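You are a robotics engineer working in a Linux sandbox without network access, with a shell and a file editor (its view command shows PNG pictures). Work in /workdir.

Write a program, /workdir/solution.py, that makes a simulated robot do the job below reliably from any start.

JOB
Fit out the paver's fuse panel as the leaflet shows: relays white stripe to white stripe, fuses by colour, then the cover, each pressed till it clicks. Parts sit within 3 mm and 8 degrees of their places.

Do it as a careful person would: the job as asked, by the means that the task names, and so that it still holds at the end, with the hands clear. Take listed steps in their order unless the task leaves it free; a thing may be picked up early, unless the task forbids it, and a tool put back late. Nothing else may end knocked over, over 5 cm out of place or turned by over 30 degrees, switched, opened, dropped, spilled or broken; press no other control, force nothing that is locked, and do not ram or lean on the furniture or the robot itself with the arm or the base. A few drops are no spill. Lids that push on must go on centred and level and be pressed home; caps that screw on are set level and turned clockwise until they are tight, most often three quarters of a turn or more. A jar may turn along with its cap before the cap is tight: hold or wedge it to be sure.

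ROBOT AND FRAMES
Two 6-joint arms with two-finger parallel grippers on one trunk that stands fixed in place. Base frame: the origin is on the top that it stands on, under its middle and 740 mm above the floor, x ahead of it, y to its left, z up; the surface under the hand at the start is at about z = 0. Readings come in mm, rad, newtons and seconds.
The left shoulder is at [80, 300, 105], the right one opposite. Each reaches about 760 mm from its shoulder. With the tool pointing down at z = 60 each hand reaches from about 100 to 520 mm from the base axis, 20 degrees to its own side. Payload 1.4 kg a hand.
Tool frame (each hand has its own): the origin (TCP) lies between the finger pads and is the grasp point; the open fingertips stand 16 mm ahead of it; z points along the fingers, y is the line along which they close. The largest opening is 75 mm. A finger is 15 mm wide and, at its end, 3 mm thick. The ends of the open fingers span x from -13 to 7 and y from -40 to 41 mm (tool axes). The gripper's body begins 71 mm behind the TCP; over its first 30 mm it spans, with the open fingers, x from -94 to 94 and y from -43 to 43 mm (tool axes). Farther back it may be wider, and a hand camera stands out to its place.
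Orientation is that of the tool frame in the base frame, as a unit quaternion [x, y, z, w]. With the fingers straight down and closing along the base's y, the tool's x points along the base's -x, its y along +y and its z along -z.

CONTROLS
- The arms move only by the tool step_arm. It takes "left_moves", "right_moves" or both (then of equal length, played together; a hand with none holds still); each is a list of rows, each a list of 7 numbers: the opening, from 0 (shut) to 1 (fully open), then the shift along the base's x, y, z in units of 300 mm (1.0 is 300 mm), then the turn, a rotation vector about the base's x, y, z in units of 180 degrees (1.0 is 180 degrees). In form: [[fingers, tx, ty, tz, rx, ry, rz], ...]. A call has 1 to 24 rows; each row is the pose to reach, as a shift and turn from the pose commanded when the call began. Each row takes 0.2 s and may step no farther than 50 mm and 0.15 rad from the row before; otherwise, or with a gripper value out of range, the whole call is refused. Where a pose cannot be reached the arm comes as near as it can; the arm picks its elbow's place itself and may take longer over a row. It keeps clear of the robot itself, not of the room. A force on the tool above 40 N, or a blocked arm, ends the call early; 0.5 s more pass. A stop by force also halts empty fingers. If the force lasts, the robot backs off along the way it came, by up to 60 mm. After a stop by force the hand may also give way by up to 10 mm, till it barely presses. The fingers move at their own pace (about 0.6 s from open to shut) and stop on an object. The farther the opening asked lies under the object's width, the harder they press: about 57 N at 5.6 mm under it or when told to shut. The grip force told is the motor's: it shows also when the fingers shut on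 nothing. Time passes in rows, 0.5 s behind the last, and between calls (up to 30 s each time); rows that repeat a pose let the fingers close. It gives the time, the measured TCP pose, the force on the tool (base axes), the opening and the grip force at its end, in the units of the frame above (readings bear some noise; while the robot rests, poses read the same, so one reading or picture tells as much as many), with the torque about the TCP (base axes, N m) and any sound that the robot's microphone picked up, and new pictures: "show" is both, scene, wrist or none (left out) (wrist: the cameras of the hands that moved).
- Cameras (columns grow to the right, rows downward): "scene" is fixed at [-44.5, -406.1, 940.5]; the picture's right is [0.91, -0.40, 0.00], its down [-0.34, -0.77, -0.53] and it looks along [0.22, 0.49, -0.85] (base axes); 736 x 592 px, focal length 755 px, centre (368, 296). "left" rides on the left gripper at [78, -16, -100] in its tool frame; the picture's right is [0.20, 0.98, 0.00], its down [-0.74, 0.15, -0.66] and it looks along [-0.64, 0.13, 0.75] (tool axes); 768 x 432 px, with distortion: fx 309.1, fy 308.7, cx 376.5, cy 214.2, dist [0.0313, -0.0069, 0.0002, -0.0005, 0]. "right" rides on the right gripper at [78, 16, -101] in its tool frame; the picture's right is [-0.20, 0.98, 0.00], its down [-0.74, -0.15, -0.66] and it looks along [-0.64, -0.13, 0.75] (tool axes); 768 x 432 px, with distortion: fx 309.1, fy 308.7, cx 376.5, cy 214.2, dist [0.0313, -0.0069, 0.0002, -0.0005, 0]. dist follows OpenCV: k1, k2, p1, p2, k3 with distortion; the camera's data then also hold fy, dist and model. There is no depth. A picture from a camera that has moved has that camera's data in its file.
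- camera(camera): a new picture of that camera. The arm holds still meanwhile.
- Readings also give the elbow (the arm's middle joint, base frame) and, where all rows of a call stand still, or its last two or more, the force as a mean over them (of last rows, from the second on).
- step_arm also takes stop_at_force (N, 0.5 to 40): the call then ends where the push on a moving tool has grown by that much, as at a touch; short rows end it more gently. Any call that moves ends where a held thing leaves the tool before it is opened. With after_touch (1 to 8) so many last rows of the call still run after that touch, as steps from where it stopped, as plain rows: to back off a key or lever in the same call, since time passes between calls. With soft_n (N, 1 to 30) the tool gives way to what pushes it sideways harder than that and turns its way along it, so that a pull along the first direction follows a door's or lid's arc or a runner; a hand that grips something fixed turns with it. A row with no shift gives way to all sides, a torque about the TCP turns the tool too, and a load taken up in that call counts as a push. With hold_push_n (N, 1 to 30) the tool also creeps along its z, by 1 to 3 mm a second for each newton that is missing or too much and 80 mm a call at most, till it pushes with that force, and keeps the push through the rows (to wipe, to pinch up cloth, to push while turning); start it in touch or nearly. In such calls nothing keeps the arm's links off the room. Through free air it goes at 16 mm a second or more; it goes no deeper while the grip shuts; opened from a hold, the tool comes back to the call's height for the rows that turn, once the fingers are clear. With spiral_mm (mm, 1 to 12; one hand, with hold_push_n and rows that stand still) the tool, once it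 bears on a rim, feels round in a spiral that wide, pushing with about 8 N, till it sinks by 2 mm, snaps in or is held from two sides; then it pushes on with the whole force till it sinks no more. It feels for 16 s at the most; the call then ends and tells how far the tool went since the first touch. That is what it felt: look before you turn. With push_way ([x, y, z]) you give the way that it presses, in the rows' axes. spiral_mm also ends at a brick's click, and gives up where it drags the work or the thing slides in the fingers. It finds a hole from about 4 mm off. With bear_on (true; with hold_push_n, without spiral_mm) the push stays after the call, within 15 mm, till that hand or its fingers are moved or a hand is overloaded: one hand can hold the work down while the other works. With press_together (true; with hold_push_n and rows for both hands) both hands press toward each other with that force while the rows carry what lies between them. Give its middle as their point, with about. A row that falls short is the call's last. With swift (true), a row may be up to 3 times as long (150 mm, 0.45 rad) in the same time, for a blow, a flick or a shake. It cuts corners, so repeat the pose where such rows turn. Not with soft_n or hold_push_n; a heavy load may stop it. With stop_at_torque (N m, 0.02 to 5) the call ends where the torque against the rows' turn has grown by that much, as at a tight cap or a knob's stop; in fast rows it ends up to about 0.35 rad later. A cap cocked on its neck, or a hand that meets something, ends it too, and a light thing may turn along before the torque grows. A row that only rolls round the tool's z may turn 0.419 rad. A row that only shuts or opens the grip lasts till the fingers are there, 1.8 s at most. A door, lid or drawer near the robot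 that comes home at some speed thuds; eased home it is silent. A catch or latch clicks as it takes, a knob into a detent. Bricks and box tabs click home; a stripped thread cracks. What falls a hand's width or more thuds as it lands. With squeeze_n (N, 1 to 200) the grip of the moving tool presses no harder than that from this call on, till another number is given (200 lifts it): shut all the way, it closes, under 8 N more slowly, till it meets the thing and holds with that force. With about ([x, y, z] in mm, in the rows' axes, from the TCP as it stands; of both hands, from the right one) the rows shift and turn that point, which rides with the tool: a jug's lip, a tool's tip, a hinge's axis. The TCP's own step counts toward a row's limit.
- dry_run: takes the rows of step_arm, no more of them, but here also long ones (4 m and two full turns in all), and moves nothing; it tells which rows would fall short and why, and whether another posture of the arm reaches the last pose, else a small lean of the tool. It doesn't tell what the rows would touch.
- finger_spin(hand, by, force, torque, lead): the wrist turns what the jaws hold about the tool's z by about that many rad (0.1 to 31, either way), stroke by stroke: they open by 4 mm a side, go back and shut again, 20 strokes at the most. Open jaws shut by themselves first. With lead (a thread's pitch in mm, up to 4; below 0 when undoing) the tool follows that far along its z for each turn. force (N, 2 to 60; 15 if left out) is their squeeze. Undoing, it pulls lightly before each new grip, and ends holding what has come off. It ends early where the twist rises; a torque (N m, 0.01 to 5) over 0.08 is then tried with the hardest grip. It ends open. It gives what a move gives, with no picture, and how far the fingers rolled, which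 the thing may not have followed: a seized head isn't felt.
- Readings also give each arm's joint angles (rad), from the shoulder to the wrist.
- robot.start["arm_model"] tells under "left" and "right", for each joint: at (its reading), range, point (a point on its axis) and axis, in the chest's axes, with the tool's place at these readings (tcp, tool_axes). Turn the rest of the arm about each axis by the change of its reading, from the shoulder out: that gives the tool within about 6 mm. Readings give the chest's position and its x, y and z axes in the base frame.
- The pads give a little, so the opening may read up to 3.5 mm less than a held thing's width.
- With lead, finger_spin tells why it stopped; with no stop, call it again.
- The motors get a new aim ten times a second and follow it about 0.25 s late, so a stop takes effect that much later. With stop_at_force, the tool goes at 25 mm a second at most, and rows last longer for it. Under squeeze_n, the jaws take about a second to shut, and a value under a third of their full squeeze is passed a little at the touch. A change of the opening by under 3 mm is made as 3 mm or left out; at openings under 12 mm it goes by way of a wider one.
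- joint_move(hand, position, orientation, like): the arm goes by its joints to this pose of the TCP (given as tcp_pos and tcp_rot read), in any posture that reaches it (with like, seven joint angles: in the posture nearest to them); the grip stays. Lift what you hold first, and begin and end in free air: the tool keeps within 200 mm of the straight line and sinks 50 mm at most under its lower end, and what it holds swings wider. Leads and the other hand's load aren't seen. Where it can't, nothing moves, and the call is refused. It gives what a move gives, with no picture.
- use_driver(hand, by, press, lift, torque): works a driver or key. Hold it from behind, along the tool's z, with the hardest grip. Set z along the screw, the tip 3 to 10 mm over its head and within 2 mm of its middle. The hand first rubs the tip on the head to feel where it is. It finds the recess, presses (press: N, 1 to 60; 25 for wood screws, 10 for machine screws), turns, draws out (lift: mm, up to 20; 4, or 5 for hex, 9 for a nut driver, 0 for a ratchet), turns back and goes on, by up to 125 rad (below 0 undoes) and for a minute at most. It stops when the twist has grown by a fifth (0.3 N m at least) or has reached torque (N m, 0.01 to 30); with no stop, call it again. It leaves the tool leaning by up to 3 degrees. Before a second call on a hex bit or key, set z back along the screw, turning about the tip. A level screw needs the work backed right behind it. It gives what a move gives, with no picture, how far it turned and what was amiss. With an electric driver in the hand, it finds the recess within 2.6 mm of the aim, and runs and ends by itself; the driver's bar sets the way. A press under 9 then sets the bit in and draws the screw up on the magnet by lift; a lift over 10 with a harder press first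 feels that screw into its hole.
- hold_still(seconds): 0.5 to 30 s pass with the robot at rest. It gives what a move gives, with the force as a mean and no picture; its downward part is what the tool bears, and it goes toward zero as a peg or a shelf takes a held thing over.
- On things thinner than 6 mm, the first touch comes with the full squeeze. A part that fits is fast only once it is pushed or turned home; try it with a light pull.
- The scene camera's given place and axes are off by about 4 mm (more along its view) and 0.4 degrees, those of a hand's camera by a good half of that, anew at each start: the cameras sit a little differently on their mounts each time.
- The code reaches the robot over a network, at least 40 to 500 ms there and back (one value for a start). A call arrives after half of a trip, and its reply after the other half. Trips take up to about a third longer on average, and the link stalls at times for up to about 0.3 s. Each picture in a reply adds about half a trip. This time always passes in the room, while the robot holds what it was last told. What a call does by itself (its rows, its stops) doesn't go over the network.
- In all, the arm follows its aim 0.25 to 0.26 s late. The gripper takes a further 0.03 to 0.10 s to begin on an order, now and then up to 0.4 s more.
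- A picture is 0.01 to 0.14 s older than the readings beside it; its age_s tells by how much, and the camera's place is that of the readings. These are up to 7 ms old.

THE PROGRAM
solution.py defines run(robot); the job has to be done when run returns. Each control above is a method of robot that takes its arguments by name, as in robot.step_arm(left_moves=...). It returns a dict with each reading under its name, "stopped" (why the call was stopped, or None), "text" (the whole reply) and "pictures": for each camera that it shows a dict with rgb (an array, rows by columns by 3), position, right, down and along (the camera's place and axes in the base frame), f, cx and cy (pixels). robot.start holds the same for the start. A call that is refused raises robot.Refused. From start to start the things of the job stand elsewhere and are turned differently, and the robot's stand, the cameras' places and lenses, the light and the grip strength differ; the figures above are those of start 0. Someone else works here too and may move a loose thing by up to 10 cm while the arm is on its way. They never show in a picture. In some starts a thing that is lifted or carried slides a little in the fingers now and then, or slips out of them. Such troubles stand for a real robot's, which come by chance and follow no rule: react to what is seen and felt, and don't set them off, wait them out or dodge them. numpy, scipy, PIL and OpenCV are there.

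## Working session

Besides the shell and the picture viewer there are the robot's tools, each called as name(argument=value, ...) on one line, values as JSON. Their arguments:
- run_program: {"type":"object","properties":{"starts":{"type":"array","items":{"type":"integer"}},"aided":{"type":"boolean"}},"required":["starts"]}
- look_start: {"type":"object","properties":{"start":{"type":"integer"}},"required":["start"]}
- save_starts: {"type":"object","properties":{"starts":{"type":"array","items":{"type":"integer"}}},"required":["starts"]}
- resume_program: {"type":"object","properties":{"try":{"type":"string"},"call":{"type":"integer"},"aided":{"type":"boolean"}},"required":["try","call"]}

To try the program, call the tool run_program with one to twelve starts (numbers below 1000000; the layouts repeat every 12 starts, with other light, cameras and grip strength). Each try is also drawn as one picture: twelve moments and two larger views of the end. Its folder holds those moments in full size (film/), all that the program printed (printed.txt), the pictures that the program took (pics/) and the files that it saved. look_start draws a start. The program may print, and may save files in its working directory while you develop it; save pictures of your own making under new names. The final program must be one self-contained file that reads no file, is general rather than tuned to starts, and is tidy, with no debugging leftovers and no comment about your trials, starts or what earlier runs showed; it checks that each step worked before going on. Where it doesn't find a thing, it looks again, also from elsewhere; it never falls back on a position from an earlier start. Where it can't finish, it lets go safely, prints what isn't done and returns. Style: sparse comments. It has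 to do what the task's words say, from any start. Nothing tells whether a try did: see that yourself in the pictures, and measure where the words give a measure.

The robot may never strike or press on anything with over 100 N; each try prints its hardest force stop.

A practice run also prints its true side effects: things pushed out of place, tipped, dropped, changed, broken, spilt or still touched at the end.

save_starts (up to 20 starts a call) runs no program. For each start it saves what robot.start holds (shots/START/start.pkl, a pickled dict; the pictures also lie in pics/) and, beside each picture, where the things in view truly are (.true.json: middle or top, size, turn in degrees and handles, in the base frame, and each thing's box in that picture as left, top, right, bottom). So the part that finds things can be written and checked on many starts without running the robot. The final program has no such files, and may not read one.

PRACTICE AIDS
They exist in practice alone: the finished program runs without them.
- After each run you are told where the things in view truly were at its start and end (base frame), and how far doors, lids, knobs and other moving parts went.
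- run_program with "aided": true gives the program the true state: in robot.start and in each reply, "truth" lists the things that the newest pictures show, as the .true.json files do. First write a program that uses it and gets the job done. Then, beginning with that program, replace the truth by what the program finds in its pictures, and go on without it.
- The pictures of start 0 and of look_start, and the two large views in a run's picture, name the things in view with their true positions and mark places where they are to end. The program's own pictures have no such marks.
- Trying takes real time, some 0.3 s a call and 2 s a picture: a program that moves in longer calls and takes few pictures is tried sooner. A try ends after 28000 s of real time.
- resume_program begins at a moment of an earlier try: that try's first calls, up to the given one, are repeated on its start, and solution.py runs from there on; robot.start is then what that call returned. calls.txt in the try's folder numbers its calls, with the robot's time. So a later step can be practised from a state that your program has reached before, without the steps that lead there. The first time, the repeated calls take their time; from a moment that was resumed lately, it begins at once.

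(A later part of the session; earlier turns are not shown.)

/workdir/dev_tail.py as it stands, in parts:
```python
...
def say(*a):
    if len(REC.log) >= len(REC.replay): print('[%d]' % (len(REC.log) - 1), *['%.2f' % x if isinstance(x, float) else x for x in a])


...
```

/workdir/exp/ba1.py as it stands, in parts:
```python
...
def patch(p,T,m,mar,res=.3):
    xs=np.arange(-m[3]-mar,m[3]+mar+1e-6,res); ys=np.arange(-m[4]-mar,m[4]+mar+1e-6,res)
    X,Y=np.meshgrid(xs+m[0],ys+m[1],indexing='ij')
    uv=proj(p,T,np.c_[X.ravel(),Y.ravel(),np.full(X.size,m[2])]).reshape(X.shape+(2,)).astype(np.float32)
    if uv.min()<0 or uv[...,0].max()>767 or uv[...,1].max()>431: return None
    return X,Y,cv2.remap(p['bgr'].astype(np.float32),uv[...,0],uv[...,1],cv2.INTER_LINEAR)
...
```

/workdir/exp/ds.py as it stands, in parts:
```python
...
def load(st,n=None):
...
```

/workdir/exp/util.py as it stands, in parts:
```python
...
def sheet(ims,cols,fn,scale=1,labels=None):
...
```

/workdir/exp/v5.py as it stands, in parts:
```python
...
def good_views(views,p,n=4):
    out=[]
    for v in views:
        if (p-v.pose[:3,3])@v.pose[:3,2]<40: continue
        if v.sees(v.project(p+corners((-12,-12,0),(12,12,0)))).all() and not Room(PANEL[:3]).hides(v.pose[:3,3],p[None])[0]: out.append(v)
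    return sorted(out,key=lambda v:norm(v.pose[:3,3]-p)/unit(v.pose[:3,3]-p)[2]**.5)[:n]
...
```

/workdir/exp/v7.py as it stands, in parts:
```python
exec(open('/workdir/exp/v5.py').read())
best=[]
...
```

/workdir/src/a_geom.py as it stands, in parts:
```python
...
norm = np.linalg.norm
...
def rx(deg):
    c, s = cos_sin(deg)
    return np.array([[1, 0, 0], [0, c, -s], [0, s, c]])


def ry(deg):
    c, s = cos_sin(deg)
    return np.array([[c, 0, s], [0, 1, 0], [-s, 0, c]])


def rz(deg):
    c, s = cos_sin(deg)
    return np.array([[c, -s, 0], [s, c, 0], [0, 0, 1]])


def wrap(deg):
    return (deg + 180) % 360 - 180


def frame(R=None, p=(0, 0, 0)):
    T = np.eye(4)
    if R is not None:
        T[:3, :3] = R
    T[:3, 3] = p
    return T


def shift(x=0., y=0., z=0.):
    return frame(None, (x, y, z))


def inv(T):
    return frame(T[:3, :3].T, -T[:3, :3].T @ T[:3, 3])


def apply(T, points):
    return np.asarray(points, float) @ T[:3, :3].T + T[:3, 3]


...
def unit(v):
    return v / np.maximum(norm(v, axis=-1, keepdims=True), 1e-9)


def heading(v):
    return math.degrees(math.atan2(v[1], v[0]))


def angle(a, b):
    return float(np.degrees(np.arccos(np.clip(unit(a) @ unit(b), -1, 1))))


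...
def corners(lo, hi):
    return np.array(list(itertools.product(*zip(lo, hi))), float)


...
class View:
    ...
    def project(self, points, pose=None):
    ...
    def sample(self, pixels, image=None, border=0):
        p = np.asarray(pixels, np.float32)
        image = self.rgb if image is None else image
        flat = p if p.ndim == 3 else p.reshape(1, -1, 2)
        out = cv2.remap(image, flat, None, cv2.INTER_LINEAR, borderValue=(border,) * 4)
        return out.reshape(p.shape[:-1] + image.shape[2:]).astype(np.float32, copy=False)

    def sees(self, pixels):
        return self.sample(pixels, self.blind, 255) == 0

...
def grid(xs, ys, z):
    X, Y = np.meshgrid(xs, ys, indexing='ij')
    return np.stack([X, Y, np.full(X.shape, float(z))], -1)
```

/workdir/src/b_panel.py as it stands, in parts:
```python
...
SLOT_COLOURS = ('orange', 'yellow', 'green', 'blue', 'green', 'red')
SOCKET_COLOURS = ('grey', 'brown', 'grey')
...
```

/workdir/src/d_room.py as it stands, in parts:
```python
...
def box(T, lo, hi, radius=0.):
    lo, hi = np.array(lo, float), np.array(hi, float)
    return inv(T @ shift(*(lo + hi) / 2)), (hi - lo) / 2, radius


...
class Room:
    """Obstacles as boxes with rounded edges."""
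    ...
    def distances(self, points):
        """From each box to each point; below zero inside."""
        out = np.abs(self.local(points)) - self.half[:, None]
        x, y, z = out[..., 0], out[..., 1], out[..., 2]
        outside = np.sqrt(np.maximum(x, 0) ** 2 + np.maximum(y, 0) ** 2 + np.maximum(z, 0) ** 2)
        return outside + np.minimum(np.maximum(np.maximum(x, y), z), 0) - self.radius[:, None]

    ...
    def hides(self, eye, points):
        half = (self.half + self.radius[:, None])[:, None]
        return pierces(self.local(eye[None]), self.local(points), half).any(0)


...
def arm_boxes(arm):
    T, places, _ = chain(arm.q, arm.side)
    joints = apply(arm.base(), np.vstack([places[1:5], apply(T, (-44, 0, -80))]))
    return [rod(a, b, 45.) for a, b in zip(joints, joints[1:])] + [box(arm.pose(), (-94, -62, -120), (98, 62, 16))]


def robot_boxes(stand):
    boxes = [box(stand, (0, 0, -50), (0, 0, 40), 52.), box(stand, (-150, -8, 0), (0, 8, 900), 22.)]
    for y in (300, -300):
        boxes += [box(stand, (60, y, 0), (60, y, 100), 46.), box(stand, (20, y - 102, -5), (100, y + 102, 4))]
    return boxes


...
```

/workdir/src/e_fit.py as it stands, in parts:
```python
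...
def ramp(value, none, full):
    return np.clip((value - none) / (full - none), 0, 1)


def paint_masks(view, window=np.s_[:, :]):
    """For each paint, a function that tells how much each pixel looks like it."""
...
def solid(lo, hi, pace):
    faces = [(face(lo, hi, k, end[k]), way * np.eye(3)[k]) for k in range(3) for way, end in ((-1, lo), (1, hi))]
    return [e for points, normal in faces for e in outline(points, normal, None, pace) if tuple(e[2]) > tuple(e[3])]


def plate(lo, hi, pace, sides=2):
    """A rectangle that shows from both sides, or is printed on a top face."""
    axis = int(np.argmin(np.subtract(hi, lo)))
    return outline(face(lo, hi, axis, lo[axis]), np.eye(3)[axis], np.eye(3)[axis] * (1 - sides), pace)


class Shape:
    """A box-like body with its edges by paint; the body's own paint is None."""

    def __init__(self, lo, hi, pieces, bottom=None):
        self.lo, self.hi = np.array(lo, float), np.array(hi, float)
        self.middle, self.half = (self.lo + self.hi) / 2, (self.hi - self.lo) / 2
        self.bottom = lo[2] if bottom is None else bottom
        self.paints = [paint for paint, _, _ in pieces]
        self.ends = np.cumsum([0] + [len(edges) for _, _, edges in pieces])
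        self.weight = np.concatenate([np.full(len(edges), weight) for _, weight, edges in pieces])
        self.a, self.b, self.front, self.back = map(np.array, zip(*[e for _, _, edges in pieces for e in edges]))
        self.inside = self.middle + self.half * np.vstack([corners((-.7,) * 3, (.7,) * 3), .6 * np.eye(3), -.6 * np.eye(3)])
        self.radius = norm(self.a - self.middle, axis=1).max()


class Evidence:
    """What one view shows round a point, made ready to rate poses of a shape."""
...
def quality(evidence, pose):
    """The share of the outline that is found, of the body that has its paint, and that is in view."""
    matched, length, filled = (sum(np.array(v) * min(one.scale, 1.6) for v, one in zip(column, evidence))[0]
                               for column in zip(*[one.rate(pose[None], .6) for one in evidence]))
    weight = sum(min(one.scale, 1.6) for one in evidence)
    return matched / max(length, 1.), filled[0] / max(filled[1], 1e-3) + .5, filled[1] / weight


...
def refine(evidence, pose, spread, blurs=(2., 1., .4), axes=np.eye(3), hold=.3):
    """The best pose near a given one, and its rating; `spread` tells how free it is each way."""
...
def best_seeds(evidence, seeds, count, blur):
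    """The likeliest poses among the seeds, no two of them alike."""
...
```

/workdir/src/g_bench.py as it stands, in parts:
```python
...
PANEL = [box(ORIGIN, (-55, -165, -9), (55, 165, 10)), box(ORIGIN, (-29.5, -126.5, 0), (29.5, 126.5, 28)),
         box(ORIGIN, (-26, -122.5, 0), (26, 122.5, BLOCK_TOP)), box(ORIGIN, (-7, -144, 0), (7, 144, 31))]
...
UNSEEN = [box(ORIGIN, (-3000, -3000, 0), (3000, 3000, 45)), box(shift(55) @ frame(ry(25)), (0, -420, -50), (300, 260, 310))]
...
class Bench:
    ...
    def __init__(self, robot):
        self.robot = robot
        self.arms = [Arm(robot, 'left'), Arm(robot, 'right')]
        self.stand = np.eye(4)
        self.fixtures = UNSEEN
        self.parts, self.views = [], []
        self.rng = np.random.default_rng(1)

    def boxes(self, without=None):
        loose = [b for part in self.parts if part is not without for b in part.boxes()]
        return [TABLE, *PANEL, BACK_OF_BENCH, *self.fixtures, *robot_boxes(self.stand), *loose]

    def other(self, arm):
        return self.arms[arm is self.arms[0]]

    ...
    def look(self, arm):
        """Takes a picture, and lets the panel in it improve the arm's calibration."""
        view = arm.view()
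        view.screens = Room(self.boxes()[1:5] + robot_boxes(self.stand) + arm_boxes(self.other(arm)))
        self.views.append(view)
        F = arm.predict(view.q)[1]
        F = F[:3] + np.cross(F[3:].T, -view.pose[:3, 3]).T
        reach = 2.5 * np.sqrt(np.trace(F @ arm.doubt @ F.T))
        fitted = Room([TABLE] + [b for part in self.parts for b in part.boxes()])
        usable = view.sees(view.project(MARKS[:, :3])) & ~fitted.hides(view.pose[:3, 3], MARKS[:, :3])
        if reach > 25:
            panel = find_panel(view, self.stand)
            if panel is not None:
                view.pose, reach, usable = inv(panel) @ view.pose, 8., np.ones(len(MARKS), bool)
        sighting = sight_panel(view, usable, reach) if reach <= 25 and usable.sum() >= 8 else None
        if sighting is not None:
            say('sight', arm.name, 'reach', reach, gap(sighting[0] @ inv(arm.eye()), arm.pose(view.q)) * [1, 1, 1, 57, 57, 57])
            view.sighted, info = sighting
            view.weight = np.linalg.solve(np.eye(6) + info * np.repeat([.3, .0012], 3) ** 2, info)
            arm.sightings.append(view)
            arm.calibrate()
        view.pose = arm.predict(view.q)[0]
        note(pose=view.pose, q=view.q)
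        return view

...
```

View /workdir/v/a.png

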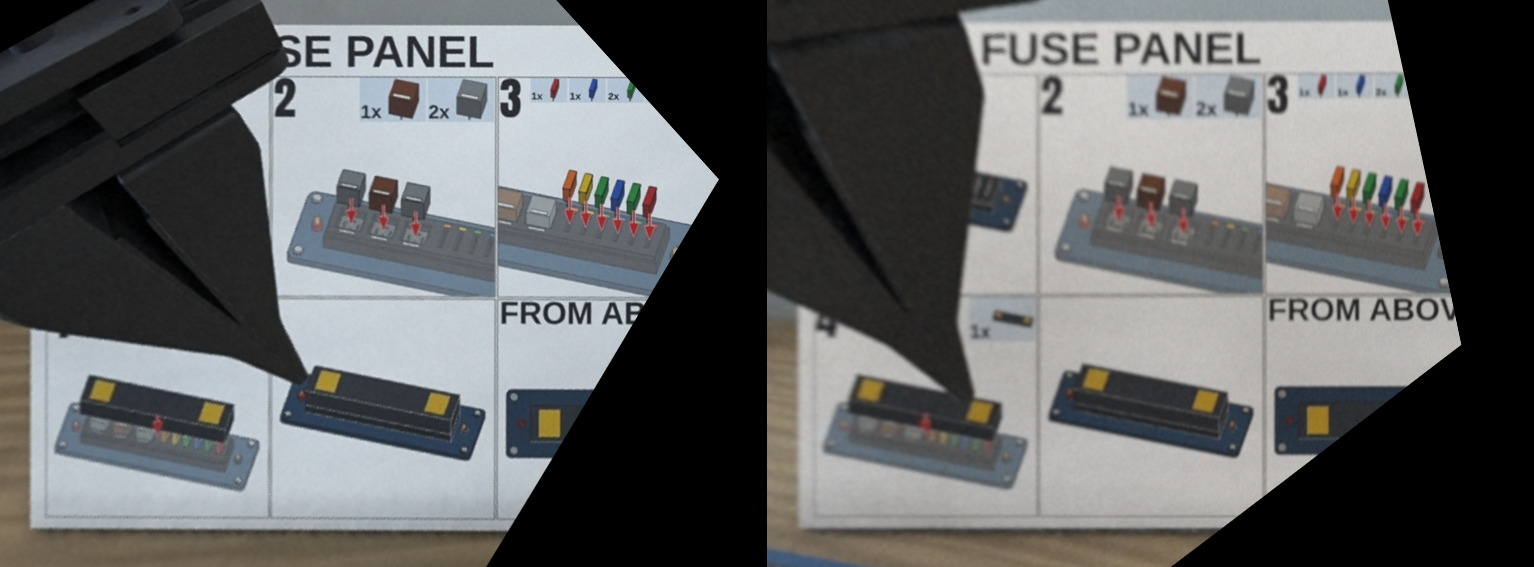

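View /workdir/start0/pics/000_scene.png

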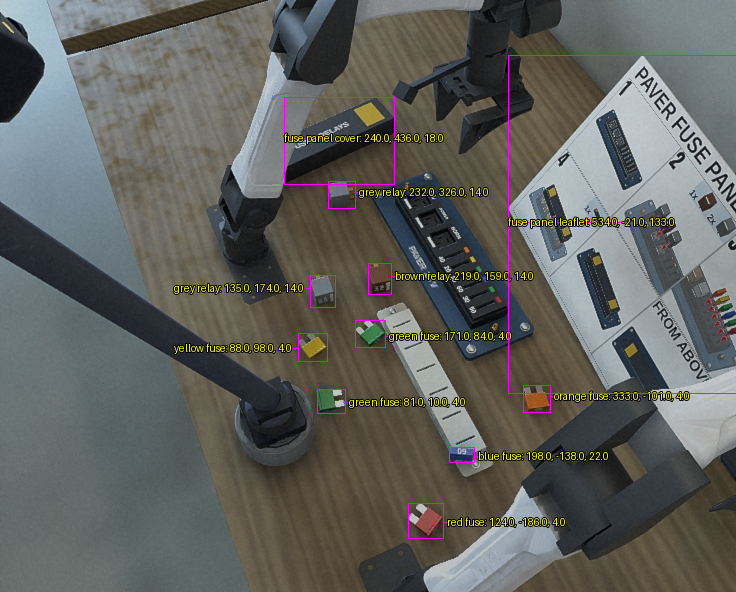

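```bash
cd /workdir && cat > src/f_parts.py <<'E'


# ---------------------------------------------------------------- the parts
# A part's frame: the middle of its head, z up when it is fitted, x across the panel.

def prong(x, y, half_x, half_y, top, bottom):
    edges = plate((x - half_x, y - half_y, bottom), (x + half_x, y + half_y, top), 4.5)
    return [e for e in edges if min(e[0][2], e[1][2]) < top - .1]


FUSE = Shape((-14.3, -3.7, -21.6), (14.3, 3.7, 0), 6., bottom=-34.4, extras=[
    ('steel', .8, [e for x in (-8.2, 8.2) for e in prong(x, 0, 4.3, 0, -21.6, -34.4)])])
RELAY = Shape((-13.9, -13.9, -28), (13.9, 13.9, 0), 6., bottom=-38., extras=[
    ('brass', .8, [e for pin in ((-10.2, 0, 0, 3.1), (6.2, 0, 3.1, 0), (0, 8.6, 3.1, 0), (0, -8.6, 3.1, 0))
                   for e in prong(*pin, -28, -38)]),
    ('ink', 1., plate((-12.3, -10.5, 0), (-7.3, 10.5, 0), 5.5, 1))])
COVER = Shape((-29.3, -127.3, -36), (29.3, 127.3, 0), 15., extras=[
    ('yellow', 1.5, [e for y in (-96.8, 96.8) for e in plate((-22, y - 17.2, 0), (22, y + 17.2, 0), 9., 1)])])
RACK = Shape((-17, -116, -18), (17, 116, 0), 20.)
LEAFLET = Shape((3, -212, -2), (305, 212, 0), 30.)

CUBE_TURNS = Rotation.create_group('O').as_matrix().round()
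LYING = [rx(90), rx(-90), ry(90), ry(-90)]
RESTS = {FUSE: [rx(90), rx(-90)], RELAY: [np.eye(3), *LYING, rx(180)], COVER: [np.eye(3)]}
NAMES = {FUSE: 'fuse', RELAY: 'relay', COVER: 'cover'}


def resting(shape, R, x, y):
    """The pose on the table of a part so turned, with the middle of its body over (x, y)."""
    low = (corners((*shape.lo[:2], shape.bottom), shape.hi) @ R[2]).min() - .4 * (shape is FUSE)
    return frame(R, (x - R[0] @ shape.middle, y - R[1] @ shape.middle, -low))


def nearest_rest(shape, pose):
    rest = max(RESTS[shape], key=lambda R: R[2] @ pose[2, :3])
    return resting(shape, rz(heading((pose[:3, :3] @ rest.T)[:, 0])) @ rest, *apply(pose, shape.middle)[:2])


def apart(shape, A, B):
    """How far the body's corners lie from each other in two poses."""
    points = corners(shape.lo, shape.hi)
    return norm(apply(A, points) - apply(B, points), axis=1).max()


class Part:
    def __init__(self, shape, colour):
        self.shape, self.colour = shape, colour
        self.name = NAMES[shape] if shape is COVER else f'{colour} {NAMES[shape]}'
        self.pose = self.place = None

    def middle(self):
        return apply(self.pose, self.shape.middle)

    def boxes(self):
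        shape = self.shape
        return [] if self.pose is None else [box(self.pose, (*shape.lo[:2], shape.bottom), shape.hi + .3)]


def turned(shape, pose):
    """The pose with the body turned in place by every quarter turn."""
    return np.array([pose @ frame(R, shape.middle - R @ shape.middle) for R in CUBE_TURNS])


def fit_loose(evidence, point):
    """The pose of a part that lies or stands somehow near a point, and how sure its way round is."""
    shape = evidence[0].shape
    if shape is FUSE:
        tilts, yaws, levels = [rx(90), rx(60), rx(120), ry(90), np.eye(3)], range(0, 360, 18), point[2:]
    else:
        tilts, yaws, levels = [np.eye(3), rx(-90)], range(0, 360, 18), (14, 24) if point[2] < 35 else (24, 50)
    places = np.vstack([grid(point[0] + np.arange(-8, 9, 4), point[1] + np.arange(-8, 9, 4), z).reshape(-1, 3) for z in levels])
    seeds = np.array([frame(R, p - R @ shape.middle) for R in [rz(a) @ t for a in yaws for t in tilts] for p in places])
    fits = [refine(evidence, seed, (2, 2, 2, 7, 7, 7)) for seed in best_seeds(evidence[:3], seeds, 3, 2.)]
    pose = max(fits, key=lambda fit: fit[1])[0]
    fits = [refine(evidence, seed, (1, 1, 1, 2, 2, 2), (1., .4)) for seed in best_seeds(evidence, turned(shape, pose), 4, 1.)]
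    pose, rate = max(fits, key=lambda fit: fit[1])
    rival = max([r for p, r in fits if p[:3, 2] @ pose[:3, 2] < .7], default=.7 * rate)
    rest = nearest_rest(shape, pose)
    if apart(shape, rest, pose) < 5:
        rest, rest_rate = refine(evidence, rest, (1, 1, 0, 0, 0, 2), (1., .4))
        pose = rest if rest_rate > .88 * rate else pose
    return pose, 1 - rival / max(rate, 1.)
E
python3 - <<'E'
import re
s=open('/workdir/src/e_fit.py').read()
s=s.replace('''    def __init__(self, lo, hi, pieces, bottom=None):
''','''    def __init__(self, lo, hi, pace, extras=(), bottom=None):
        pieces = [(None, 1., solid(lo, hi, pace)), *extras]
''')
open('/workdir/src/e_fit.py','w').write(s)
s=open('/workdir/src/g_bench.py').read()
s=s.replace("        view.screens = Room(self.boxes()[1:5] + robot_boxes(self.stand) + arm_boxes(self.other(arm)))\n","        view.screens = arm_boxes(self.other(arm))\n")
s=s.replace("        self.fixtures = UNSEEN\n","        self.fixtures, self.unseen = [], list(UNSEEN)\n")
s=s.replace("*self.fixtures, *robot_boxes","*self.fixtures, *self.unseen, *robot_boxes")
open('/workdir/src/g_bench.py','w').write(s)
E
cat > src/h_find.py <<'E'


# ---------------------------------------------------------------- finding things

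CHART_X, CHART_Y = np.arange(-520., 270., 4.), np.arange(-640., 640., 4.)
LEVELS = (4., 14., 26., 40.)


class Finder(Bench):
    """Finds the rack, the leaflet and the parts in the pictures."""

    def screens(self, view):
        return Room(PANEL[:3] + self.fixtures + robot_boxes(self.stand) + view.screens)

    def clarity(self, view, points):
        """How well each point shows in a view; zero where it is hidden."""
        eye = view.pose[:3, 3]
        shown = ((points - eye) @ view.pose[:3, 2] > 40) & view.sees(view.project(points)[:, None])[:, 0]
        shown[shown] = ~self.screens(view).hides(eye, points[shown])
        return shown * (250 / norm(eye - points, axis=1)) ** 2 * np.maximum(unit(eye - points)[:, 2], 0)

    def witnesses(self, views, points, count):
        """The views that show some points best, from different sides."""
        middle, chosen = points.mean(0), []
        values = np.array([self.clarity(view, points) for view in views])
        values = values.mean(1) * (values > 0).mean(1)
        while len(chosen) < count and values.max() > .02:
            chosen.append(views[int(values.argmax())])
            values *= [min(1., angle(view.pose[:3, 3] - middle, chosen[-1].pose[:3, 3] - middle) / 25) ** 2 for view in views]
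        return chosen

    def chart(self, views, paints, levels):
        """Per paint and level, a map of how well the views agree that the paint is there."""
        cells = np.array([grid(CHART_X, CHART_Y, z) for z in levels])
        total, maps = np.full(cells.shape[:3], .03), {paint: np.zeros(cells.shape[:3]) for paint in paints}
        for view in views:
            pixels, masks = view.project(cells).reshape(-1, len(CHART_Y), 2), paint_masks(view)
            weight = view.sees(pixels).reshape(total.shape) * 1.
            weight[weight > 0] = np.sqrt(self.clarity(view, cells[weight > 0]))
            total += weight
            for paint in paints:
                maps[paint] += weight * view.sample(pixels, masks[paint]().astype(np.float32)).reshape(total.shape)
        return {paint: (maps[paint] / total).astype(np.float32) for paint in paints}

    def find_bar(self, views, shape, colour, patches):
        """A long flat thing on the table, from a pattern of (paint, weight, half width, from, to) on its top."""
        top = -shape.lo[2]
        maps = self.chart(views, {patch[0] for patch in patches}, [top])
        offsets, found = grid(*[np.arange(-160., 161., 4.)] * 2, 0), []
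        for yaw in range(0, 180, 6):
            x, y, _ = np.abs(np.moveaxis(offsets @ rz(yaw), -1, 0))
            match = 0
            for paint, weight, half, near, far in patches:
                kernel = ((x < half) & (y >= near) & (y < far)).astype(np.float32)
                match += weight * cv2.filter2D(maps[paint][0], -1, kernel / kernel.sum())
            i, j = np.unravel_index(match.argmax(), match.shape)
            found.append((match[i, j], frame(rz(yaw), (CHART_X[i], CHART_Y[j], top))))
        pose = max(found, key=lambda entry: entry[0])[1]
        views = self.witnesses(views, apply(pose, corners(shape.lo, shape.hi) * (1, 1, 0)), 5)
        if views:
            evidence = [Evidence(view, shape, colour, apply(pose, shape.middle), 30) for view in views]
            pose = refine(evidence, pose, (5, 5, 0, 0, 0, 3), (4., 2., 1., .4))[0]
            say('bar', colour, pose[:3, 3], heading(pose[:, 0]), np.array(quality(evidence, pose)))
            if quality(evidence, pose)[0] > .3:
                return pose
        return None

    def find_fixtures(self):
        """Puts the true leaflet and rack in the place of the room that was kept free for them."""
        seeds = np.array([frame(rz(yaw), (x, y, 0)) @ frame(ry(-60))
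                          for x in range(50, 230, 15) for y in range(-300, 300, 20) for yaw in range(-35, 36, 7)])
        board = grid(np.arange(100, 201, 50), np.arange(-300, 201, 100), 60).reshape(-1, 3)
        evidence = [Evidence(view, LEAFLET, 'pale', board.mean(0), 300) for view in self.witnesses(self.views, board, 6)]
        if evidence:
            pose = max((refine(evidence, seed, (8, 12, 0, 0, 0, 4), (8., 4., 2., 1.))
                        for seed in best_seeds(evidence, seeds, 3, 10.)), key=lambda fit: fit[1])[0]
            say('leaflet', pose[:3, 3], heading(pose[:, 0]), np.array(quality(evidence, pose)))
            if quality(evidence, pose)[0] > .2:
                self.fixtures.append(box(pose, (0, -214, -160), (308, 214, 0), 3.))
                self.fixtures.append(box(pose @ frame(ry(60)), (0, -214, 0), (200, 214, 6), 3.))
                self.unseen.pop()
        pose = self.find_bar(self.views, RACK, 'pale', [('pale', 2, 16, 0, 116), ('pale', -1.5, 36, 0, 150)])
        if pose is not None:
            self.fixtures += [box(pose, RACK.lo, RACK.hi), box(pose, (-18, -138, -18), (18, 138, -13)),
                              box(pose, (-6, -133, -18), (6, 133, -8))]

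    def find_cover(self, part, views):
        part.pose = self.find_bar(views, COVER, 'dark', [('yellow', 1, 20, 82, 112), ('dark', .5, 26, 0, 76)])

    def judge(self, part, views, point):
        """Fits a part near a point; gives its merit, its pose and how sure its way round is."""
        views = self.witnesses(views, point + corners((-10, -10, 2), (10, 10, 8)), 4)
        if not views:
            return 0., None, 0.
        evidence = [Evidence(view, part.shape, part.colour, point) for view in views]
        pose, sure = fit_loose(evidence, point)
        outline, filled, _ = quality(evidence, pose)
        say('  fit', part.name, apply(pose, part.shape.middle), pose[:3, 2], len(views), float(outline), float(filled), float(sure))
        return outline * min(1., filled / .7), pose, sure

    def find_small(self, parts, views):
        """Looks for fuses and relays wherever the views agree on their colours."""
        maps = self.chart(views, {part.colour for part in parts}, LEVELS)
        for part in parts:
            size = (3, 3) if part.shape is FUSE else (5, 5)
            likely = np.array([cv2.blur(level, size) for level in maps[part.colour]])
            index = np.argwhere(likely > .15)
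            points = np.c_[CHART_X[index[:, 1]], CHART_Y[index[:, 2]], np.array(LEVELS)[index[:, 0]]]
            taken = PANEL + self.fixtures + robot_boxes(self.stand) + [b for other in self.parts for b in other.boxes()]
            room = Room(taken).distances(points).min(0) if len(points) else np.zeros(0)
            values = likely[tuple(index.T)] * ramp(room, -4, 3 if part.shape is FUSE else 12)
            best = (.3, None)
            for _ in range(5):
                if values.max(initial=0) < .15 or best[0] > .5:
                    break
                point = points[values.argmax()]
                say('  try', part.name, point, float(values.max()))
                merit, pose, _ = self.judge(part, views, point)
                if merit > best[0] and Room(taken).distances(apply(pose, part.shape.middle)[None]).min() > 1:
                    best = merit, pose
                values[norm(points[:, :2] - point[:2], axis=1) < 22] = 0
            part.pose = best[1]

    def find(self, parts, views):
        for part in parts:
            part.pose = None
            if part.shape is COVER:
                self.find_cover(part, views)
        small = [part for part in parts if part.shape is not COVER]
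        if small:
            self.find_small(sorted(small, key=lambda part: part.shape is RELAY), views)
E
cat > exp/v8.py <<'E'
exec(open('/workdir/exp/v5.py').read())
class Fake:
    def __init__(s,log): s.start=dict(log[0],pictures={c:dict(p,rgb=cv2.imdecode(p['rgb'],1)[:,:,::-1]) for c,p in log[0]['pics'].items()})
def bench(st,cls):
    D=load(st); b=cls(Fake(D['log'])); b.stand=D['stand']
    k0=[i for i,d in enumerate(D['log']) if 'stand' in d['notes']][0]
    for a,f in zip(b.arms,D['log'][k0]['notes']['faults']):
        a.faults=f.copy(); a.stand=b.stand; a.q=a.home
        v=[v for v in D['views'] if v.cam==a.name][0]
        a.stand=v.pose@inv(a.pose(v.q)@a.eye())@a.stand
    b.views=[v for v in D['views'] if v.survey]
    for v in b.views: v.screens=arm_boxes(b.arms[v.cam=='left'])
    return D,b
if sys.argv[0].endswith('v8.py'):
  for st in map(int,sys.argv[1:]):
    D,b=bench(st,Finder); t0=time.time(); print('---',st)
    out=[]; _say=say; say=lambda *a: out.append(a)
    b.parts=[Part(RELAY,c) for c in SOCKET_COLOURS]+[Part(FUSE,c) for c in SLOT_COLOURS]+[Part(COVER,'dark')]
    b.find_fixtures(); b.find(b.parts,b.views); say=_say
    t=[t for t in D['things'] if 'leaflet' in t['name']][0]
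    W=D['true']@frame(rz(t['yaw']+90),(*t['centre'][:2],0))@shift(-96)
    say('true leaflet',W[:2,3],heading(W[:,0]),'time',time.time()-t0)
    for o in out:
        if o[0] in('bar','leaflet') or o[0]=='  fit' and (o[-3]<.55 or o[-1]<.08): say(*o)
    line=[]
    for p in b.parts:
        if p.pose is None: line.append(p.name+' MISSING'); continue
        c=apply(p.pose,(0,0,p.shape.bottom/2))
        t=min((t for t in D['things'] if t['name'].endswith(p.name)),key=lambda t:norm(apply(D['true'],t['centre'])-c))
        dy=wrap(heading(-p.pose[:3,2])-t['yaw']-heading(D['true'][:3,0])) if abs(p.pose[2,2])<.8 else 0
        line.append('%s %.1f/%.0f'%(p.name[:3],norm(c-apply(D['true'],t['centre'])),dy)+(' roll%d'%p.pose[2,1] if p.shape is RELAY and p.pose[2,1]>-.9 else ''))
    print(' | '.join(line))
E
python3 exp/v8.py 24 25 26 27 28 29 > /tmp/o1 2>&1 & python3 exp/v8.py 30 31 32 33 34 35 > /tmp/o2 2>&1; wait; cat /tmp/o1 /tmp/o2
```

```text
--- 24
Traceback (most recent call last):
  File "/workdir/exp/v8.py", line 19, in <module>
    b.find_fixtures(); b.find(b.parts,b.views); say=_say
                       ~~~~~~^^^^^^^^^^^^^^^^^
  File "/workdir/src/h_find.py", line 131, in find
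    self.find_small(sorted(small, key=lambda part: part.shape is RELAY), views)
    ~~~~~~~~~~~~~~~^^^^^^^^^^^^^^^^^^^^^^^^^^^^^^^^^^^^^^^^^^^^^^^^^^^^^^^^^^^^
  File "/workdir/src/h_find.py", line 103, in find_small
    maps = self.chart(views, {part.colour for part in parts}, LEVELS)
  File "/workdir/src/h_find.py", line 39, in chart
    weight[weight > 0] = np.sqrt(self.clarity(view, cells[weight > 0]))
                                 ~~~~~~~~~~~~^^^^^^^^^^^^^^^^^^^^^^^^^
  File "/workdir/src/h_find.py", line 18, in clarity
    shown = ((points - eye) @ view.pose[:3, 2] > 40) & view.sees(view.project(points)[:, None])[:, 0]
                                                       ~~~~~~~~~^^^^^^^^^^^^^^^^^^^^^^^^^^^^^^^
  File "/workdir/src/a_geom.py", line 142, in sees
    return self.sample(pixels, self.blind, 255) == 0
           ~~~~~~~~~~~^^^^^^^^^^^^^^^^^^^^^^^^^
  File "/workdir/src/a_geom.py", line 138, in sample
    out = cv2.remap(image, flat, None, cv2.INTER_LINEAR, borderValue=(border,) * 4)
cv2.error: OpenCV(4.12.0) /io/opencv/modules/imgproc/src/imgwarp.cpp:1713: error: (-215:Assertion failed) dst.cols < SHRT_MAX && dst.rows < SHRT_MAX && src.cols < SHRT_MAX && src.rows < SHRT_MAX in function 'remap'

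--- 30
Traceback (most recent call last):
  File "/workdir/exp/v8.py", line 19, in <module>
    b.find_fixtures(); b.find(b.parts,b.views); say=_say
                       ~~~~~~^^^^^^^^^^^^^^^^^
  File "/workdir/src/h_find.py", line 131, in find
    self.find_small(sorted(small, key=lambda part: part.shape is RELAY), views)
    ~~~~~~~~~~~~~~~^^^^^^^^^^^^^^^^^^^^^^^^^^^^^^^^^^^^^^^^^^^^^^^^^^^^^^^^^^^^
  File "/workdir/src/h_find.py", line 103, in find_small
    maps = self.chart(views, {part.colour for part in parts}, LEVELS)
  File "/workdir/src/h_find.py", line 39, in chart
    weight[weight > 0] = np.sqrt(self.clarity(view, cells[weight > 0]))
                                 ~~~~~~~~~~~~^^^^^^^^^^^^^^^^^^^^^^^^^
  File "/workdir/src/h_find.py", line 18, in clarity
    shown = ((points - eye) @ view.pose[:3, 2] > 40) & view.sees(view.project(points)[:, None])[:, 0]
                                                       ~~~~~~~~~^^^^^^^^^^^^^^^^^^^^^^^^^^^^^^^
  File "/workdir/src/a_geom.py", line 142, in sees
    return self.sample(pixels, self.blind, 255) == 0
           ~~~~~~~~~~~^^^^^^^^^^^^^^^^^^^^^^^^^
  File "/workdir/src/a_geom.py", line 138, in sample
    out = cv2.remap(image, flat, None, cv2.INTER_LINEAR, borderValue=(border,) * 4)
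cv2.error: OpenCV(4.12.0) /io/opencv/modules/imgproc/src/imgwarp.cpp:1713: error: (-215:Assertion failed) dst.cols < SHRT_MAX && dst.rows < SHRT_MAX && src.cols < SHRT_MAX && src.rows < SHRT_MAX in function 'remap'
```

```bash
cd /workdir && python3 - <<'E'
s=open('/workdir/src/a_geom.py').read()
a=s.index("        p = np.asarray(pixels, np.float32)"); b=s.index("    def sees(")
s=s[:a]+'''        image, shape = self.rgb if image is None else image, np.shape(pixels)[:-1]
        count = math.prod(shape)
        rows = np.zeros((count // 256 + 1, 256, 2), np.float32)
        rows.reshape(-1, 2)[:count] = np.reshape(pixels, (-1, 2))
        out = cv2.remap(image, rows, None, cv2.INTER_LINEAR, borderValue=(border,) * 4)
        return out.reshape(-1, *image.shape[2:])[:count].reshape(shape + image.shape[2:]).astype(np.float32)

'''+s[b:]
open('/workdir/src/a_geom.py','w').write(s)
s=open('/workdir/src/h_find.py').read()
s=s.replace("view.sees(view.project(points)[:, None])[:, 0]","view.sees(view.project(points))")
s=s.replace("view.project(cells).reshape(-1, len(CHART_Y), 2), paint","view.project(cells), paint").replace("view.sees(pixels).reshape(total.shape) * 1.","view.sees(pixels) * 1.").replace(".astype(np.float32)).reshape(total.shape)",".astype(np.float32))")
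open('/workdir/src/h_find.py','w').write(s)
E
export OMP_NUM_THREADS=1 OPENBLAS_NUM_THREADS=1; python3 exp/v8.py 24 25 26 27 28 29 > /tmp/o1 2>&1 & python3 exp/v8.py 30 31 32 33 34 35 > /tmp/o2 2>&1; wait; cat /tmp/o1 /tmp/o2
```

```text
--- 24
true leaflet [ 108.53 -160.97] -6.00 time 23.82
leaflet [  97.21 -155.12    0.  ] -9.71 [0.33 0.95 0.54]
bar pale [-114.86 -172.62   18.  ] -2.07 [0.31 1.   0.72]
bar dark [-89.05 286.44  36.  ] 97.49 [0.77 0.66 0.75]
  fit blue fuse [-132.96 -288.01   27.32] [ 0.   -0.01  1.  ] 4 0.68 0.87 0.03
  fit grey relay [137.62 -17.63  16.07] [-0.54  0.12  0.83] 4 0.23 1.00 0.01
  fit grey relay [127.05 -79.99  20.48] [-0.95  0.08 -0.29] 4 0.27 1.00 0.13
  fit grey relay [130.05 -51.62  20.19] [-0.4  -0.23  0.89] 4 0.23 1.00 0.03
  fit grey relay [137.62 -17.63  16.07] [-0.54  0.12  0.83] 4 0.23 1.00 0.01
  fit grey relay [127.05 -79.99  20.48] [-0.95  0.08 -0.29] 4 0.27 1.00 0.13
  fit grey relay [130.05 -51.62  20.19] [-0.4  -0.23  0.89] 4 0.23 1.00 0.03
  fit grey relay [ 122.47 -109.88   23.69] [-0.95  0.11 -0.29] 4 0.26 1.00 0.12
  fit grey relay [ 103.88 -165.59   55.97] [ 0.12 -0.25  0.96] 4 0.17 1.00 0.07
gre 0.5/-0 | bro 1.0/1 | grey relay MISSING | ora 0.7/-0 | yel 0.5/-0 | gre 0.6/0 | blu 1.5/0 | gre 0.5/-0 | red 0.3/-0 | cov 1.0/0
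--- 25
true leaflet [152.53 -40.03] 6.00 time 16.95
leaflet [151.01 -38.67   0.  ] 5.46 [0.71 0.68 0.45]
bar pale [-112.46 -176.59   18.  ] -0.07 [0.48 1.   0.67]
bar dark [ 57.11 342.12  36.  ] 147.48 [0.8  0.56 0.81]
  fit yellow fuse [110.54 414.    37.02] [-0.55 -0.82  0.14] 4 0.57 0.96 0.04
  fit yellow fuse [ 97.81 427.23  37.72] [-0.84  0.54 -0.08] 4 0.52 0.92 0.11
  fit brown relay [-254.8     0.11   13.9 ] [-0.48 -0.87  0.  ] 4 0.63 0.92 0.07
gre 0.5/2 | bro 0.8/-0 | gre 0.8/0 | ora 0.6/0 | yel 599.4/17 | gre 0.5/1 | blu 1.2/-1 | gre 1.2/0 | red 0.5/-0 | cov 1.1/0
--- 26
true leaflet [114.79 -49.17] -20.00 time 29.67
leaflet [114.16 -48.15   0.  ] -19.98 [1.01 0.7  0.38]
bar pale [-118.49 -173.92   18.  ] 0.16 [0.48 0.93 0.87]
bar dark [ 63.65 258.39  36.  ] 61.41 [0.85 0.65 0.77]
  fit orange fuse [-193.94  -70.75   11.45] [-0.06  0.23 -0.97] 4 0.40 0.48 0.06
  fit orange fuse [-114.73 -156.39   28.15] [-0.01  0.01  1.  ] 4 0.66 0.53 0.03
  fit orange fuse [-124.13 -145.84   42.76] [-0.09  0.07  0.99] 4 0.24 0.21 0.27
  fit orange fuse [ 29.32 -24.99  31.47] [-0.82  0.02  0.57] 4 0.24 0.07 0.93
  fit orange fuse [ -97.51 -174.7     3.55] [ 0.03  0.85 -0.53] 4 0.28 0.33 0.07
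  fit yellow fuse [139.73 207.18  38.58] [-0.41 -0.91 -0.09] 4 0.49 1.00 0.07
  fit yellow fuse [153.97 222.42  32.38] [0.46 0.88 0.08] 4 0.42 1.00 0.02
  fit grey relay [  69.08 -205.98   26.6 ] [-0.06  0.05  1.  ] 4 0.23 1.00 0.06
  fit grey relay [  86.99 -104.15   38.19] [-0.86  0.2  -0.47] 4 0.21 1.00 0.11
  fit grey relay [101.62 -64.59  50.89] [-0.95  0.19  0.23] 4 0.19 1.00 0.06
  fit grey relay [  66.94 -152.42   42.55] [-0.89  0.26 -0.38] 4 0.18 1.00 0.09
  fit grey relay [  74.54 -132.65   42.17] [-0.9   0.19 -0.4 ] 4 0.19 1.00 0.07
  fit grey relay [  69.08 -205.98   26.6 ] [-0.06  0.05  1.  ] 4 0.23 1.00 0.06
  fit grey relay [  86.99 -104.15   38.19] [-0.86  0.2  -0.47] 4 0.21 1.00 0.11
  fit grey relay [101.62 -64.59  50.89] [-0.95  0.19  0.23] 4 0.19 1.00 0.06
  fit grey relay [  66.94 -152.42   42.55] [-0.89  0.26 -0.38] 4 0.18 1.00 0.09
  fit grey relay [  74.54 -132.65   42.17] [-0.9   0.19 -0.4 ] 4 0.19 1.00 0.07
grey relay MISSING | bro 0.2/0 | grey relay MISSING | ora 0.6/0 | yel 0.3/-0 | gre 0.3/-0 | blu 0.5/-0 | gre 0.2/-0 | red 0.5/-0 | cov 1.7/0
--- 27
true leaflet [141.99 -12.71] 1.04 time 22.27
leaflet [141.93 -12.29   0.  ] 0.77 [0.77 0.73 0.61]
bar pale [-111.51 -173.11   18.  ] 0.06 [0.55 0.97 0.89]
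bar dark [ 44.5  267.38  36.  ] 89.24 [0.86 0.69 0.76]
  fit brown relay [-203.37   30.91   13.9 ] [-0.64 -0.77  0.  ] 4 0.63 0.94 0.08
  fit grey relay [151.6  -20.52  50.86] [ 0.37 -0.19  0.91] 4 0.15 1.00 0.07
  fit grey relay [132.33 -61.54  42.35] [-0.91  0.05 -0.41] 4 0.18 1.00 0.02
  fit grey relay [152.1   13.18  21.15] [-0.98 -0.04 -0.22] 4 0.28 1.00 0.30
  fit grey relay [ 125.   -103.8    52.36] [ 0.07 -0.14  0.99] 4 0.18 0.97 0.02
  fit grey relay [145.5  -64.74  25.6 ] [-0.86 -0.01 -0.51] 4 0.27 1.00 0.09
gre 0.6/0 | bro 0.8/-0 | grey relay MISSING | ora 0.5/-1 | yel 0.7/-0 | gre 0.4/-1 | blu 0.3/0 | gre 0.3/0 | red 0.9/1 | cov 0.5/0
--- 28
true leaflet [ 124.46 -112.6 ] 13.00 time 21.09
leaflet [ 107.35 -105.86    0.  ] 14.43 [0.23 0.98 0.57]
bar pale [-526.75 -221.97   18.  ] 87.17 [0.2 1.  1. ]
bar dark [-42.08 293.37  36.  ] 114.74 [0.66 0.56 0.71]
  fit green fuse [-114.77 -118.06   27.84] [-0.02 -0.01  1.  ] 4 0.69 0.95 0.03
  fit grey relay [-114.12 -180.24   17.91] [0.74 0.   0.67] 4 0.33 1.00 0.08
  fit grey relay [-173.62  -39.33   13.9 ] [-0.53 -0.85  0.  ] 4 0.65 1.00 0.03
  fit grey relay [-114.12 -180.24   17.91] [0.74 0.   0.67] 4 0.33 1.00 0.08
  fit grey relay [-113.94 -177.92   17.75] [ 0.74 -0.    0.67] 4 0.32 1.00 0.10
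  fit grey relay [-114.47 -209.74   18.26] [ 0.74 -0.01  0.67] 4 0.30 1.00 0.05
  fit grey relay [-108.97  142.3    15.58] [-0.92 -0.32 -0.21] 4 0.58 1.00 0.02
gre 0.1/0 | bro 0.3/1 | gre 12.6/-180 roll0 | ora 0.4/0 | yel 0.5/0 | gre 0.3/0 | blu 0.6/-1 | gre 0.6/0 | red 0.5/-0 | cov 1.6/0
--- 29
true leaflet [106.64 -66.25] -3.92 time 16.59
leaflet [105.82 -67.58   0.  ] -3.69 [0.93 0.71 0.56]
bar pale [-118.7  -176.86   18.  ] -0.28 [0.48 0.98 0.85]
bar dark [128.56 294.85  36.  ] 17.69 [0.84 0.64 0.51]
gre 1.7/0 roll1 | bro 1.1/0 | gre 1.7/1 | ora 1.5/1 | yel 1.6/-1 | gre 1.3/1 | blu 1.4/-0 | gre 0.9/-1 | red 1.5/-0 | cov 2.2/0
--- 30
true leaflet [ 98.23 -88.3 ] -4.00 time 24.86
leaflet [ 97.25 -87.14   0.  ] -3.93 [1.06 0.66 0.47]
bar pale [-110.85 -177.06   18.  ] 0.30 [0.47 0.99 0.52]
bar dark [ 64.06 292.91  36.  ] 104.04 [0.78 0.64 0.98]
  fit grey relay [94.92 -0.37 54.65] [-0.16 -0.97  0.17] 4 0.17 1.00 0.01
  fit grey relay [108.59 -84.32  20.91] [-0.97  0.05 -0.23] 4 0.27 1.00 0.17
  fit grey relay [96.62 32.37 50.66] [-0.89  0.21 -0.4 ] 4 0.16 0.97 0.02
  fit grey relay [115.97  -5.92  16.08] [-0.93  0.02 -0.37] 4 0.25 1.00 0.09
  fit grey relay [111.69 -39.79  20.64] [-0.97  0.04 -0.23] 4 0.27 1.00 0.15
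  fit grey relay [94.92 -0.37 54.65] [-0.16 -0.97  0.17] 4 0.17 1.00 0.01
  fit grey relay [108.59 -84.32  20.91] [-0.97  0.05 -0.23] 4 0.27 1.00 0.17
  fit grey relay [96.62 32.37 50.66] [-0.89  0.21 -0.4 ] 4 0.16 0.97 0.02
  fit grey relay [115.97  -5.92  16.08] [-0.93  0.02 -0.37] 4 0.25 1.00 0.09
  fit grey relay [111.69 -39.79  20.64] [-0.97  0.04 -0.23] 4 0.27 1.00 0.15
grey relay MISSING | bro 0.2/-0 | grey relay MISSING | ora 0.7/0 | yel 0.6/0 | gre 0.5/0 | blu 1.3/177 | gre 0.3/-1 | red 0.7/0 | cov 1.1/0
--- 31
true leaflet [125.01   8.68] -1.00 time 17.93
leaflet [106.88   9.37   0.  ] -3.99 [0.36 0.97 0.47]
bar pale [-111.48 -172.74   18.  ] -0.25 [0.54 0.98 0.8 ]
bar dark [ -8.57 333.06  36.  ] 40.24 [0.94 0.46 0.55]
  fit grey relay [-112.72   87.78   13.9 ] [ 0.76 -0.65  0.  ] 4 0.61 0.97 0.02
  fit grey relay [132.66 114.67  17.53] [ 0.1   0.99 -0.1 ] 4 0.20 1.00 0.30
  fit grey relay [130.59 146.11  21.61] [-0.78 -0.01 -0.63] 4 0.23 1.00 0.08
  fit grey relay [-176.33  135.97   13.9 ] [0.66 0.75 0.  ] 4 0.53 0.97 0.04
gre 0.5/0 | bro 0.5/0 | gre 0.7/1 | ora 0.5/0 | yel 1.1/-179 | gre 0.8/-0 | blu 1.0/13 | gre 0.5/-1 | red 0.3/0 | cov 0.6/0
--- 32
true leaflet [115.13 -27.98] -3.00 time 24.89
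leaflet [113.79 -26.66  -0.  ] -3.45 [0.96 0.7  0.46]
bar pale [-118.65 -176.93   18.  ] 0.09 [0.45 1.   0.94]
bar dark [-89.16 304.71  36.  ] 52.33 [0.8  0.62 0.47]
  fit grey relay [110.88 -80.36  36.29] [-0.89  0.05 -0.45] 4 0.19 1.00 0.01
  fit grey relay [110.09 -52.54  40.96] [-0.89  0.05 -0.44] 4 0.14 1.00 0.04
  fit grey relay [121.95 -34.71  20.13] [-0.89  0.05 -0.46] 4 0.22 1.00 0.30
  fit grey relay [ 107.99 -106.31   38.6 ] [ 0.1   0.99 -0.03] 4 0.19 1.00 0.02
  fit grey relay [107.84  28.01  50.58] [ 0.17  0.98 -0.06] 4 0.17 1.00 0.00
  fit grey relay [110.88 -80.36  36.29] [-0.89  0.05 -0.45] 4 0.19 1.00 0.01
  fit grey relay [110.09 -52.54  40.96] [-0.89  0.05 -0.44] 4 0.14 1.00 0.04
  fit grey relay [121.95 -34.71  20.13] [-0.89  0.05 -0.46] 4 0.22 1.00 0.30
  fit grey relay [ 107.99 -106.31   38.6 ] [ 0.1   0.99 -0.03] 4 0.19 1.00 0.02
  fit grey relay [107.84  28.01  50.58] [ 0.17  0.98 -0.06] 4 0.17 1.00 0.00
grey relay MISSING | bro 0.2/1 | grey relay MISSING | ora 0.4/-0 | yel 0.7/0 | gre 1.1/179 | blu 0.8/0 | gre 0.7/1 | red 0.9/-1 | cov 0.7/0
--- 33
true leaflet [100.13 -90.02] 3.00 time 20.49
leaflet [ 98.28 -89.51   0.  ] 2.95 [0.73 0.74 0.47]
bar pale [-110.79 -177.23   18.  ] 0.17 [0.51 1.   0.63]
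bar dark [126.03 309.57  36.  ] -3.32 [0.87 0.62 0.58]
  fit grey relay [97.2  70.62 23.66] [-0.23 -0.18  0.96] 4 0.23 1.00 0.00
  fit grey relay [-104.32  152.65   13.9 ] [ 0.67 -0.74  0.  ] 4 0.64 0.98 0.03
  fit grey relay [97.2  70.62 23.66] [-0.23 -0.18  0.96] 4 0.23 1.00 0.00
  fit grey relay [-64.09 227.21  13.9 ] [-0.21  0.98  0.  ] 4 0.53 0.86 0.03
gre 0.5/-1 | bro 0.4/1 | gre 0.3/-2 | ora 0.6/-145 | yel 1.4/-0 | gre 0.5/0 | blu 0.6/0 | gre 0.9/-0 | red 0.5/1 | cov 1.8/0
--- 34
true leaflet [136.53 -70.97] -6.00 time 20.26
leaflet [134.87 -69.51   0.  ] -5.84 [0.66 0.86 0.44]
bar pale [-118.18 -177.02   18.  ] -0.16 [0.48 1.   0.57]
bar dark [ 70.18 321.29  36.  ] 86.21 [0.84 0.62 0.85]
  fit brown relay [-107.55   16.27   13.9 ] [0.56 0.83 0.  ] 4 0.64 0.95 0.02
  fit grey relay [117.68 -92.32  42.83] [-0.76  0.1  -0.65] 4 0.20 1.00 0.12
  fit grey relay [139.92 -66.38  21.39] [-0.75  0.06 -0.66] 4 0.24 1.00 0.14
  fit grey relay [ 117.09 -116.45   40.99] [-0.75  0.07 -0.65] 4 0.23 1.00 0.10
  fit grey relay [139.48 -87.74  19.88] [-0.75  0.07 -0.66] 4 0.24 1.00 0.30
  fit grey relay [ 137.11 -150.53   15.61] [-0.75  0.07 -0.65] 4 0.31 1.00 0.19
gre 0.3/1 roll0 | bro 0.4/1 roll0 | grey relay MISSING | ora 0.7/-0 | yel 0.6/0 | gre 0.3/-1 | blu 0.8/1 | gre 0.3/0 | red 0.9/-0 | cov 1.7/0
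--- 35
true leaflet [ 99.46 -98.33] -10.00 time 24.43
leaflet [ 98.27 -95.98   0.  ] -10.60 [0.97 0.85 0.49]
bar pale [-115.42 -176.62   18.  ] 2.09 [0.4  0.91 0.49]
bar dark [-69.67 286.23  36.  ] 86.84 [0.8  0.64 0.55]
  fit green fuse [-115.03 -117.88   28.16] [0.01 0.   1.  ] 4 0.60 0.86 0.01
  fit grey relay [119.06 -49.47  20.34] [-0.96  0.18 -0.24] 4 0.25 1.00 0.30
  fit grey relay [115.61 -23.09  52.63] [-0.96  0.17 -0.24] 4 0.18 1.00 0.07
  fit grey relay [111.42 -97.29  19.71] [-0.97  0.18 -0.17] 4 0.26 1.00 0.30
  fit grey relay [ 105.38 -134.69   26.87] [-0.18 -0.05  0.98] 4 0.23 1.00 0.16
  fit grey relay [127.08  -0.4   17.51] [-0.9   0.13 -0.42] 4 0.25 1.00 0.15
  fit grey relay [119.06 -49.47  20.34] [-0.96  0.18 -0.24] 4 0.25 1.00 0.30
  fit grey relay [115.61 -23.09  52.63] [-0.96  0.17 -0.24] 4 0.18 1.00 0.07
  fit grey relay [111.42 -97.29  19.71] [-0.97  0.18 -0.17] 4 0.26 1.00 0.30
  fit grey relay [ 105.38 -134.69   26.87] [-0.18 -0.05  0.98] 4 0.23 1.00 0.16
  fit grey relay [127.08  -0.4   17.51] [-0.9   0.13 -0.42] 4 0.25 1.00 0.15
grey relay MISSING | bro 0.7/0 | grey relay MISSING | ora 0.4/-0 | yel 0.3/0 | gre 0.3/-0 | blu 0.1/1 | gre 0.3/0 | red 1.3/-0 | cov 1.3/0
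```

```bash
cd /workdir && cat > exp/v9.py <<'E'
exec(open('/workdir/exp/v5.py').read())
ims=[]
for st,nm in ((26,'orange'),(26,'grey'),(28,'grey'),(31,'grey'),(34,'brown'),(34,'grey'),(30,'blue'),(33,'grey')):
    D=load(st)
    for t in [t for t in D['things'] if t['name'].startswith(nm)][-1:]:
        p=apply(D['true'],t['centre'])
        for v in good_views([v for v in D['views'] if v.survey],p,4):
            c=tuple(map(float,v.project(p))); M=paint_masks(v)
            m=np.dstack([M['steel']()*0 if 'relay' in t['name'] else M['steel'](),M[nm](),M['brass']()])
            ims+=[cv2.getRectSubPix(np.ascontiguousarray(x),(80,60),c) for x in (v.rgb[:,:,::-1],(m*255).astype(np.uint8))]
sheet(ims,8,'v/a.png',2.3)
E
python3 exp/v9.py
```

```text
(no output)
```

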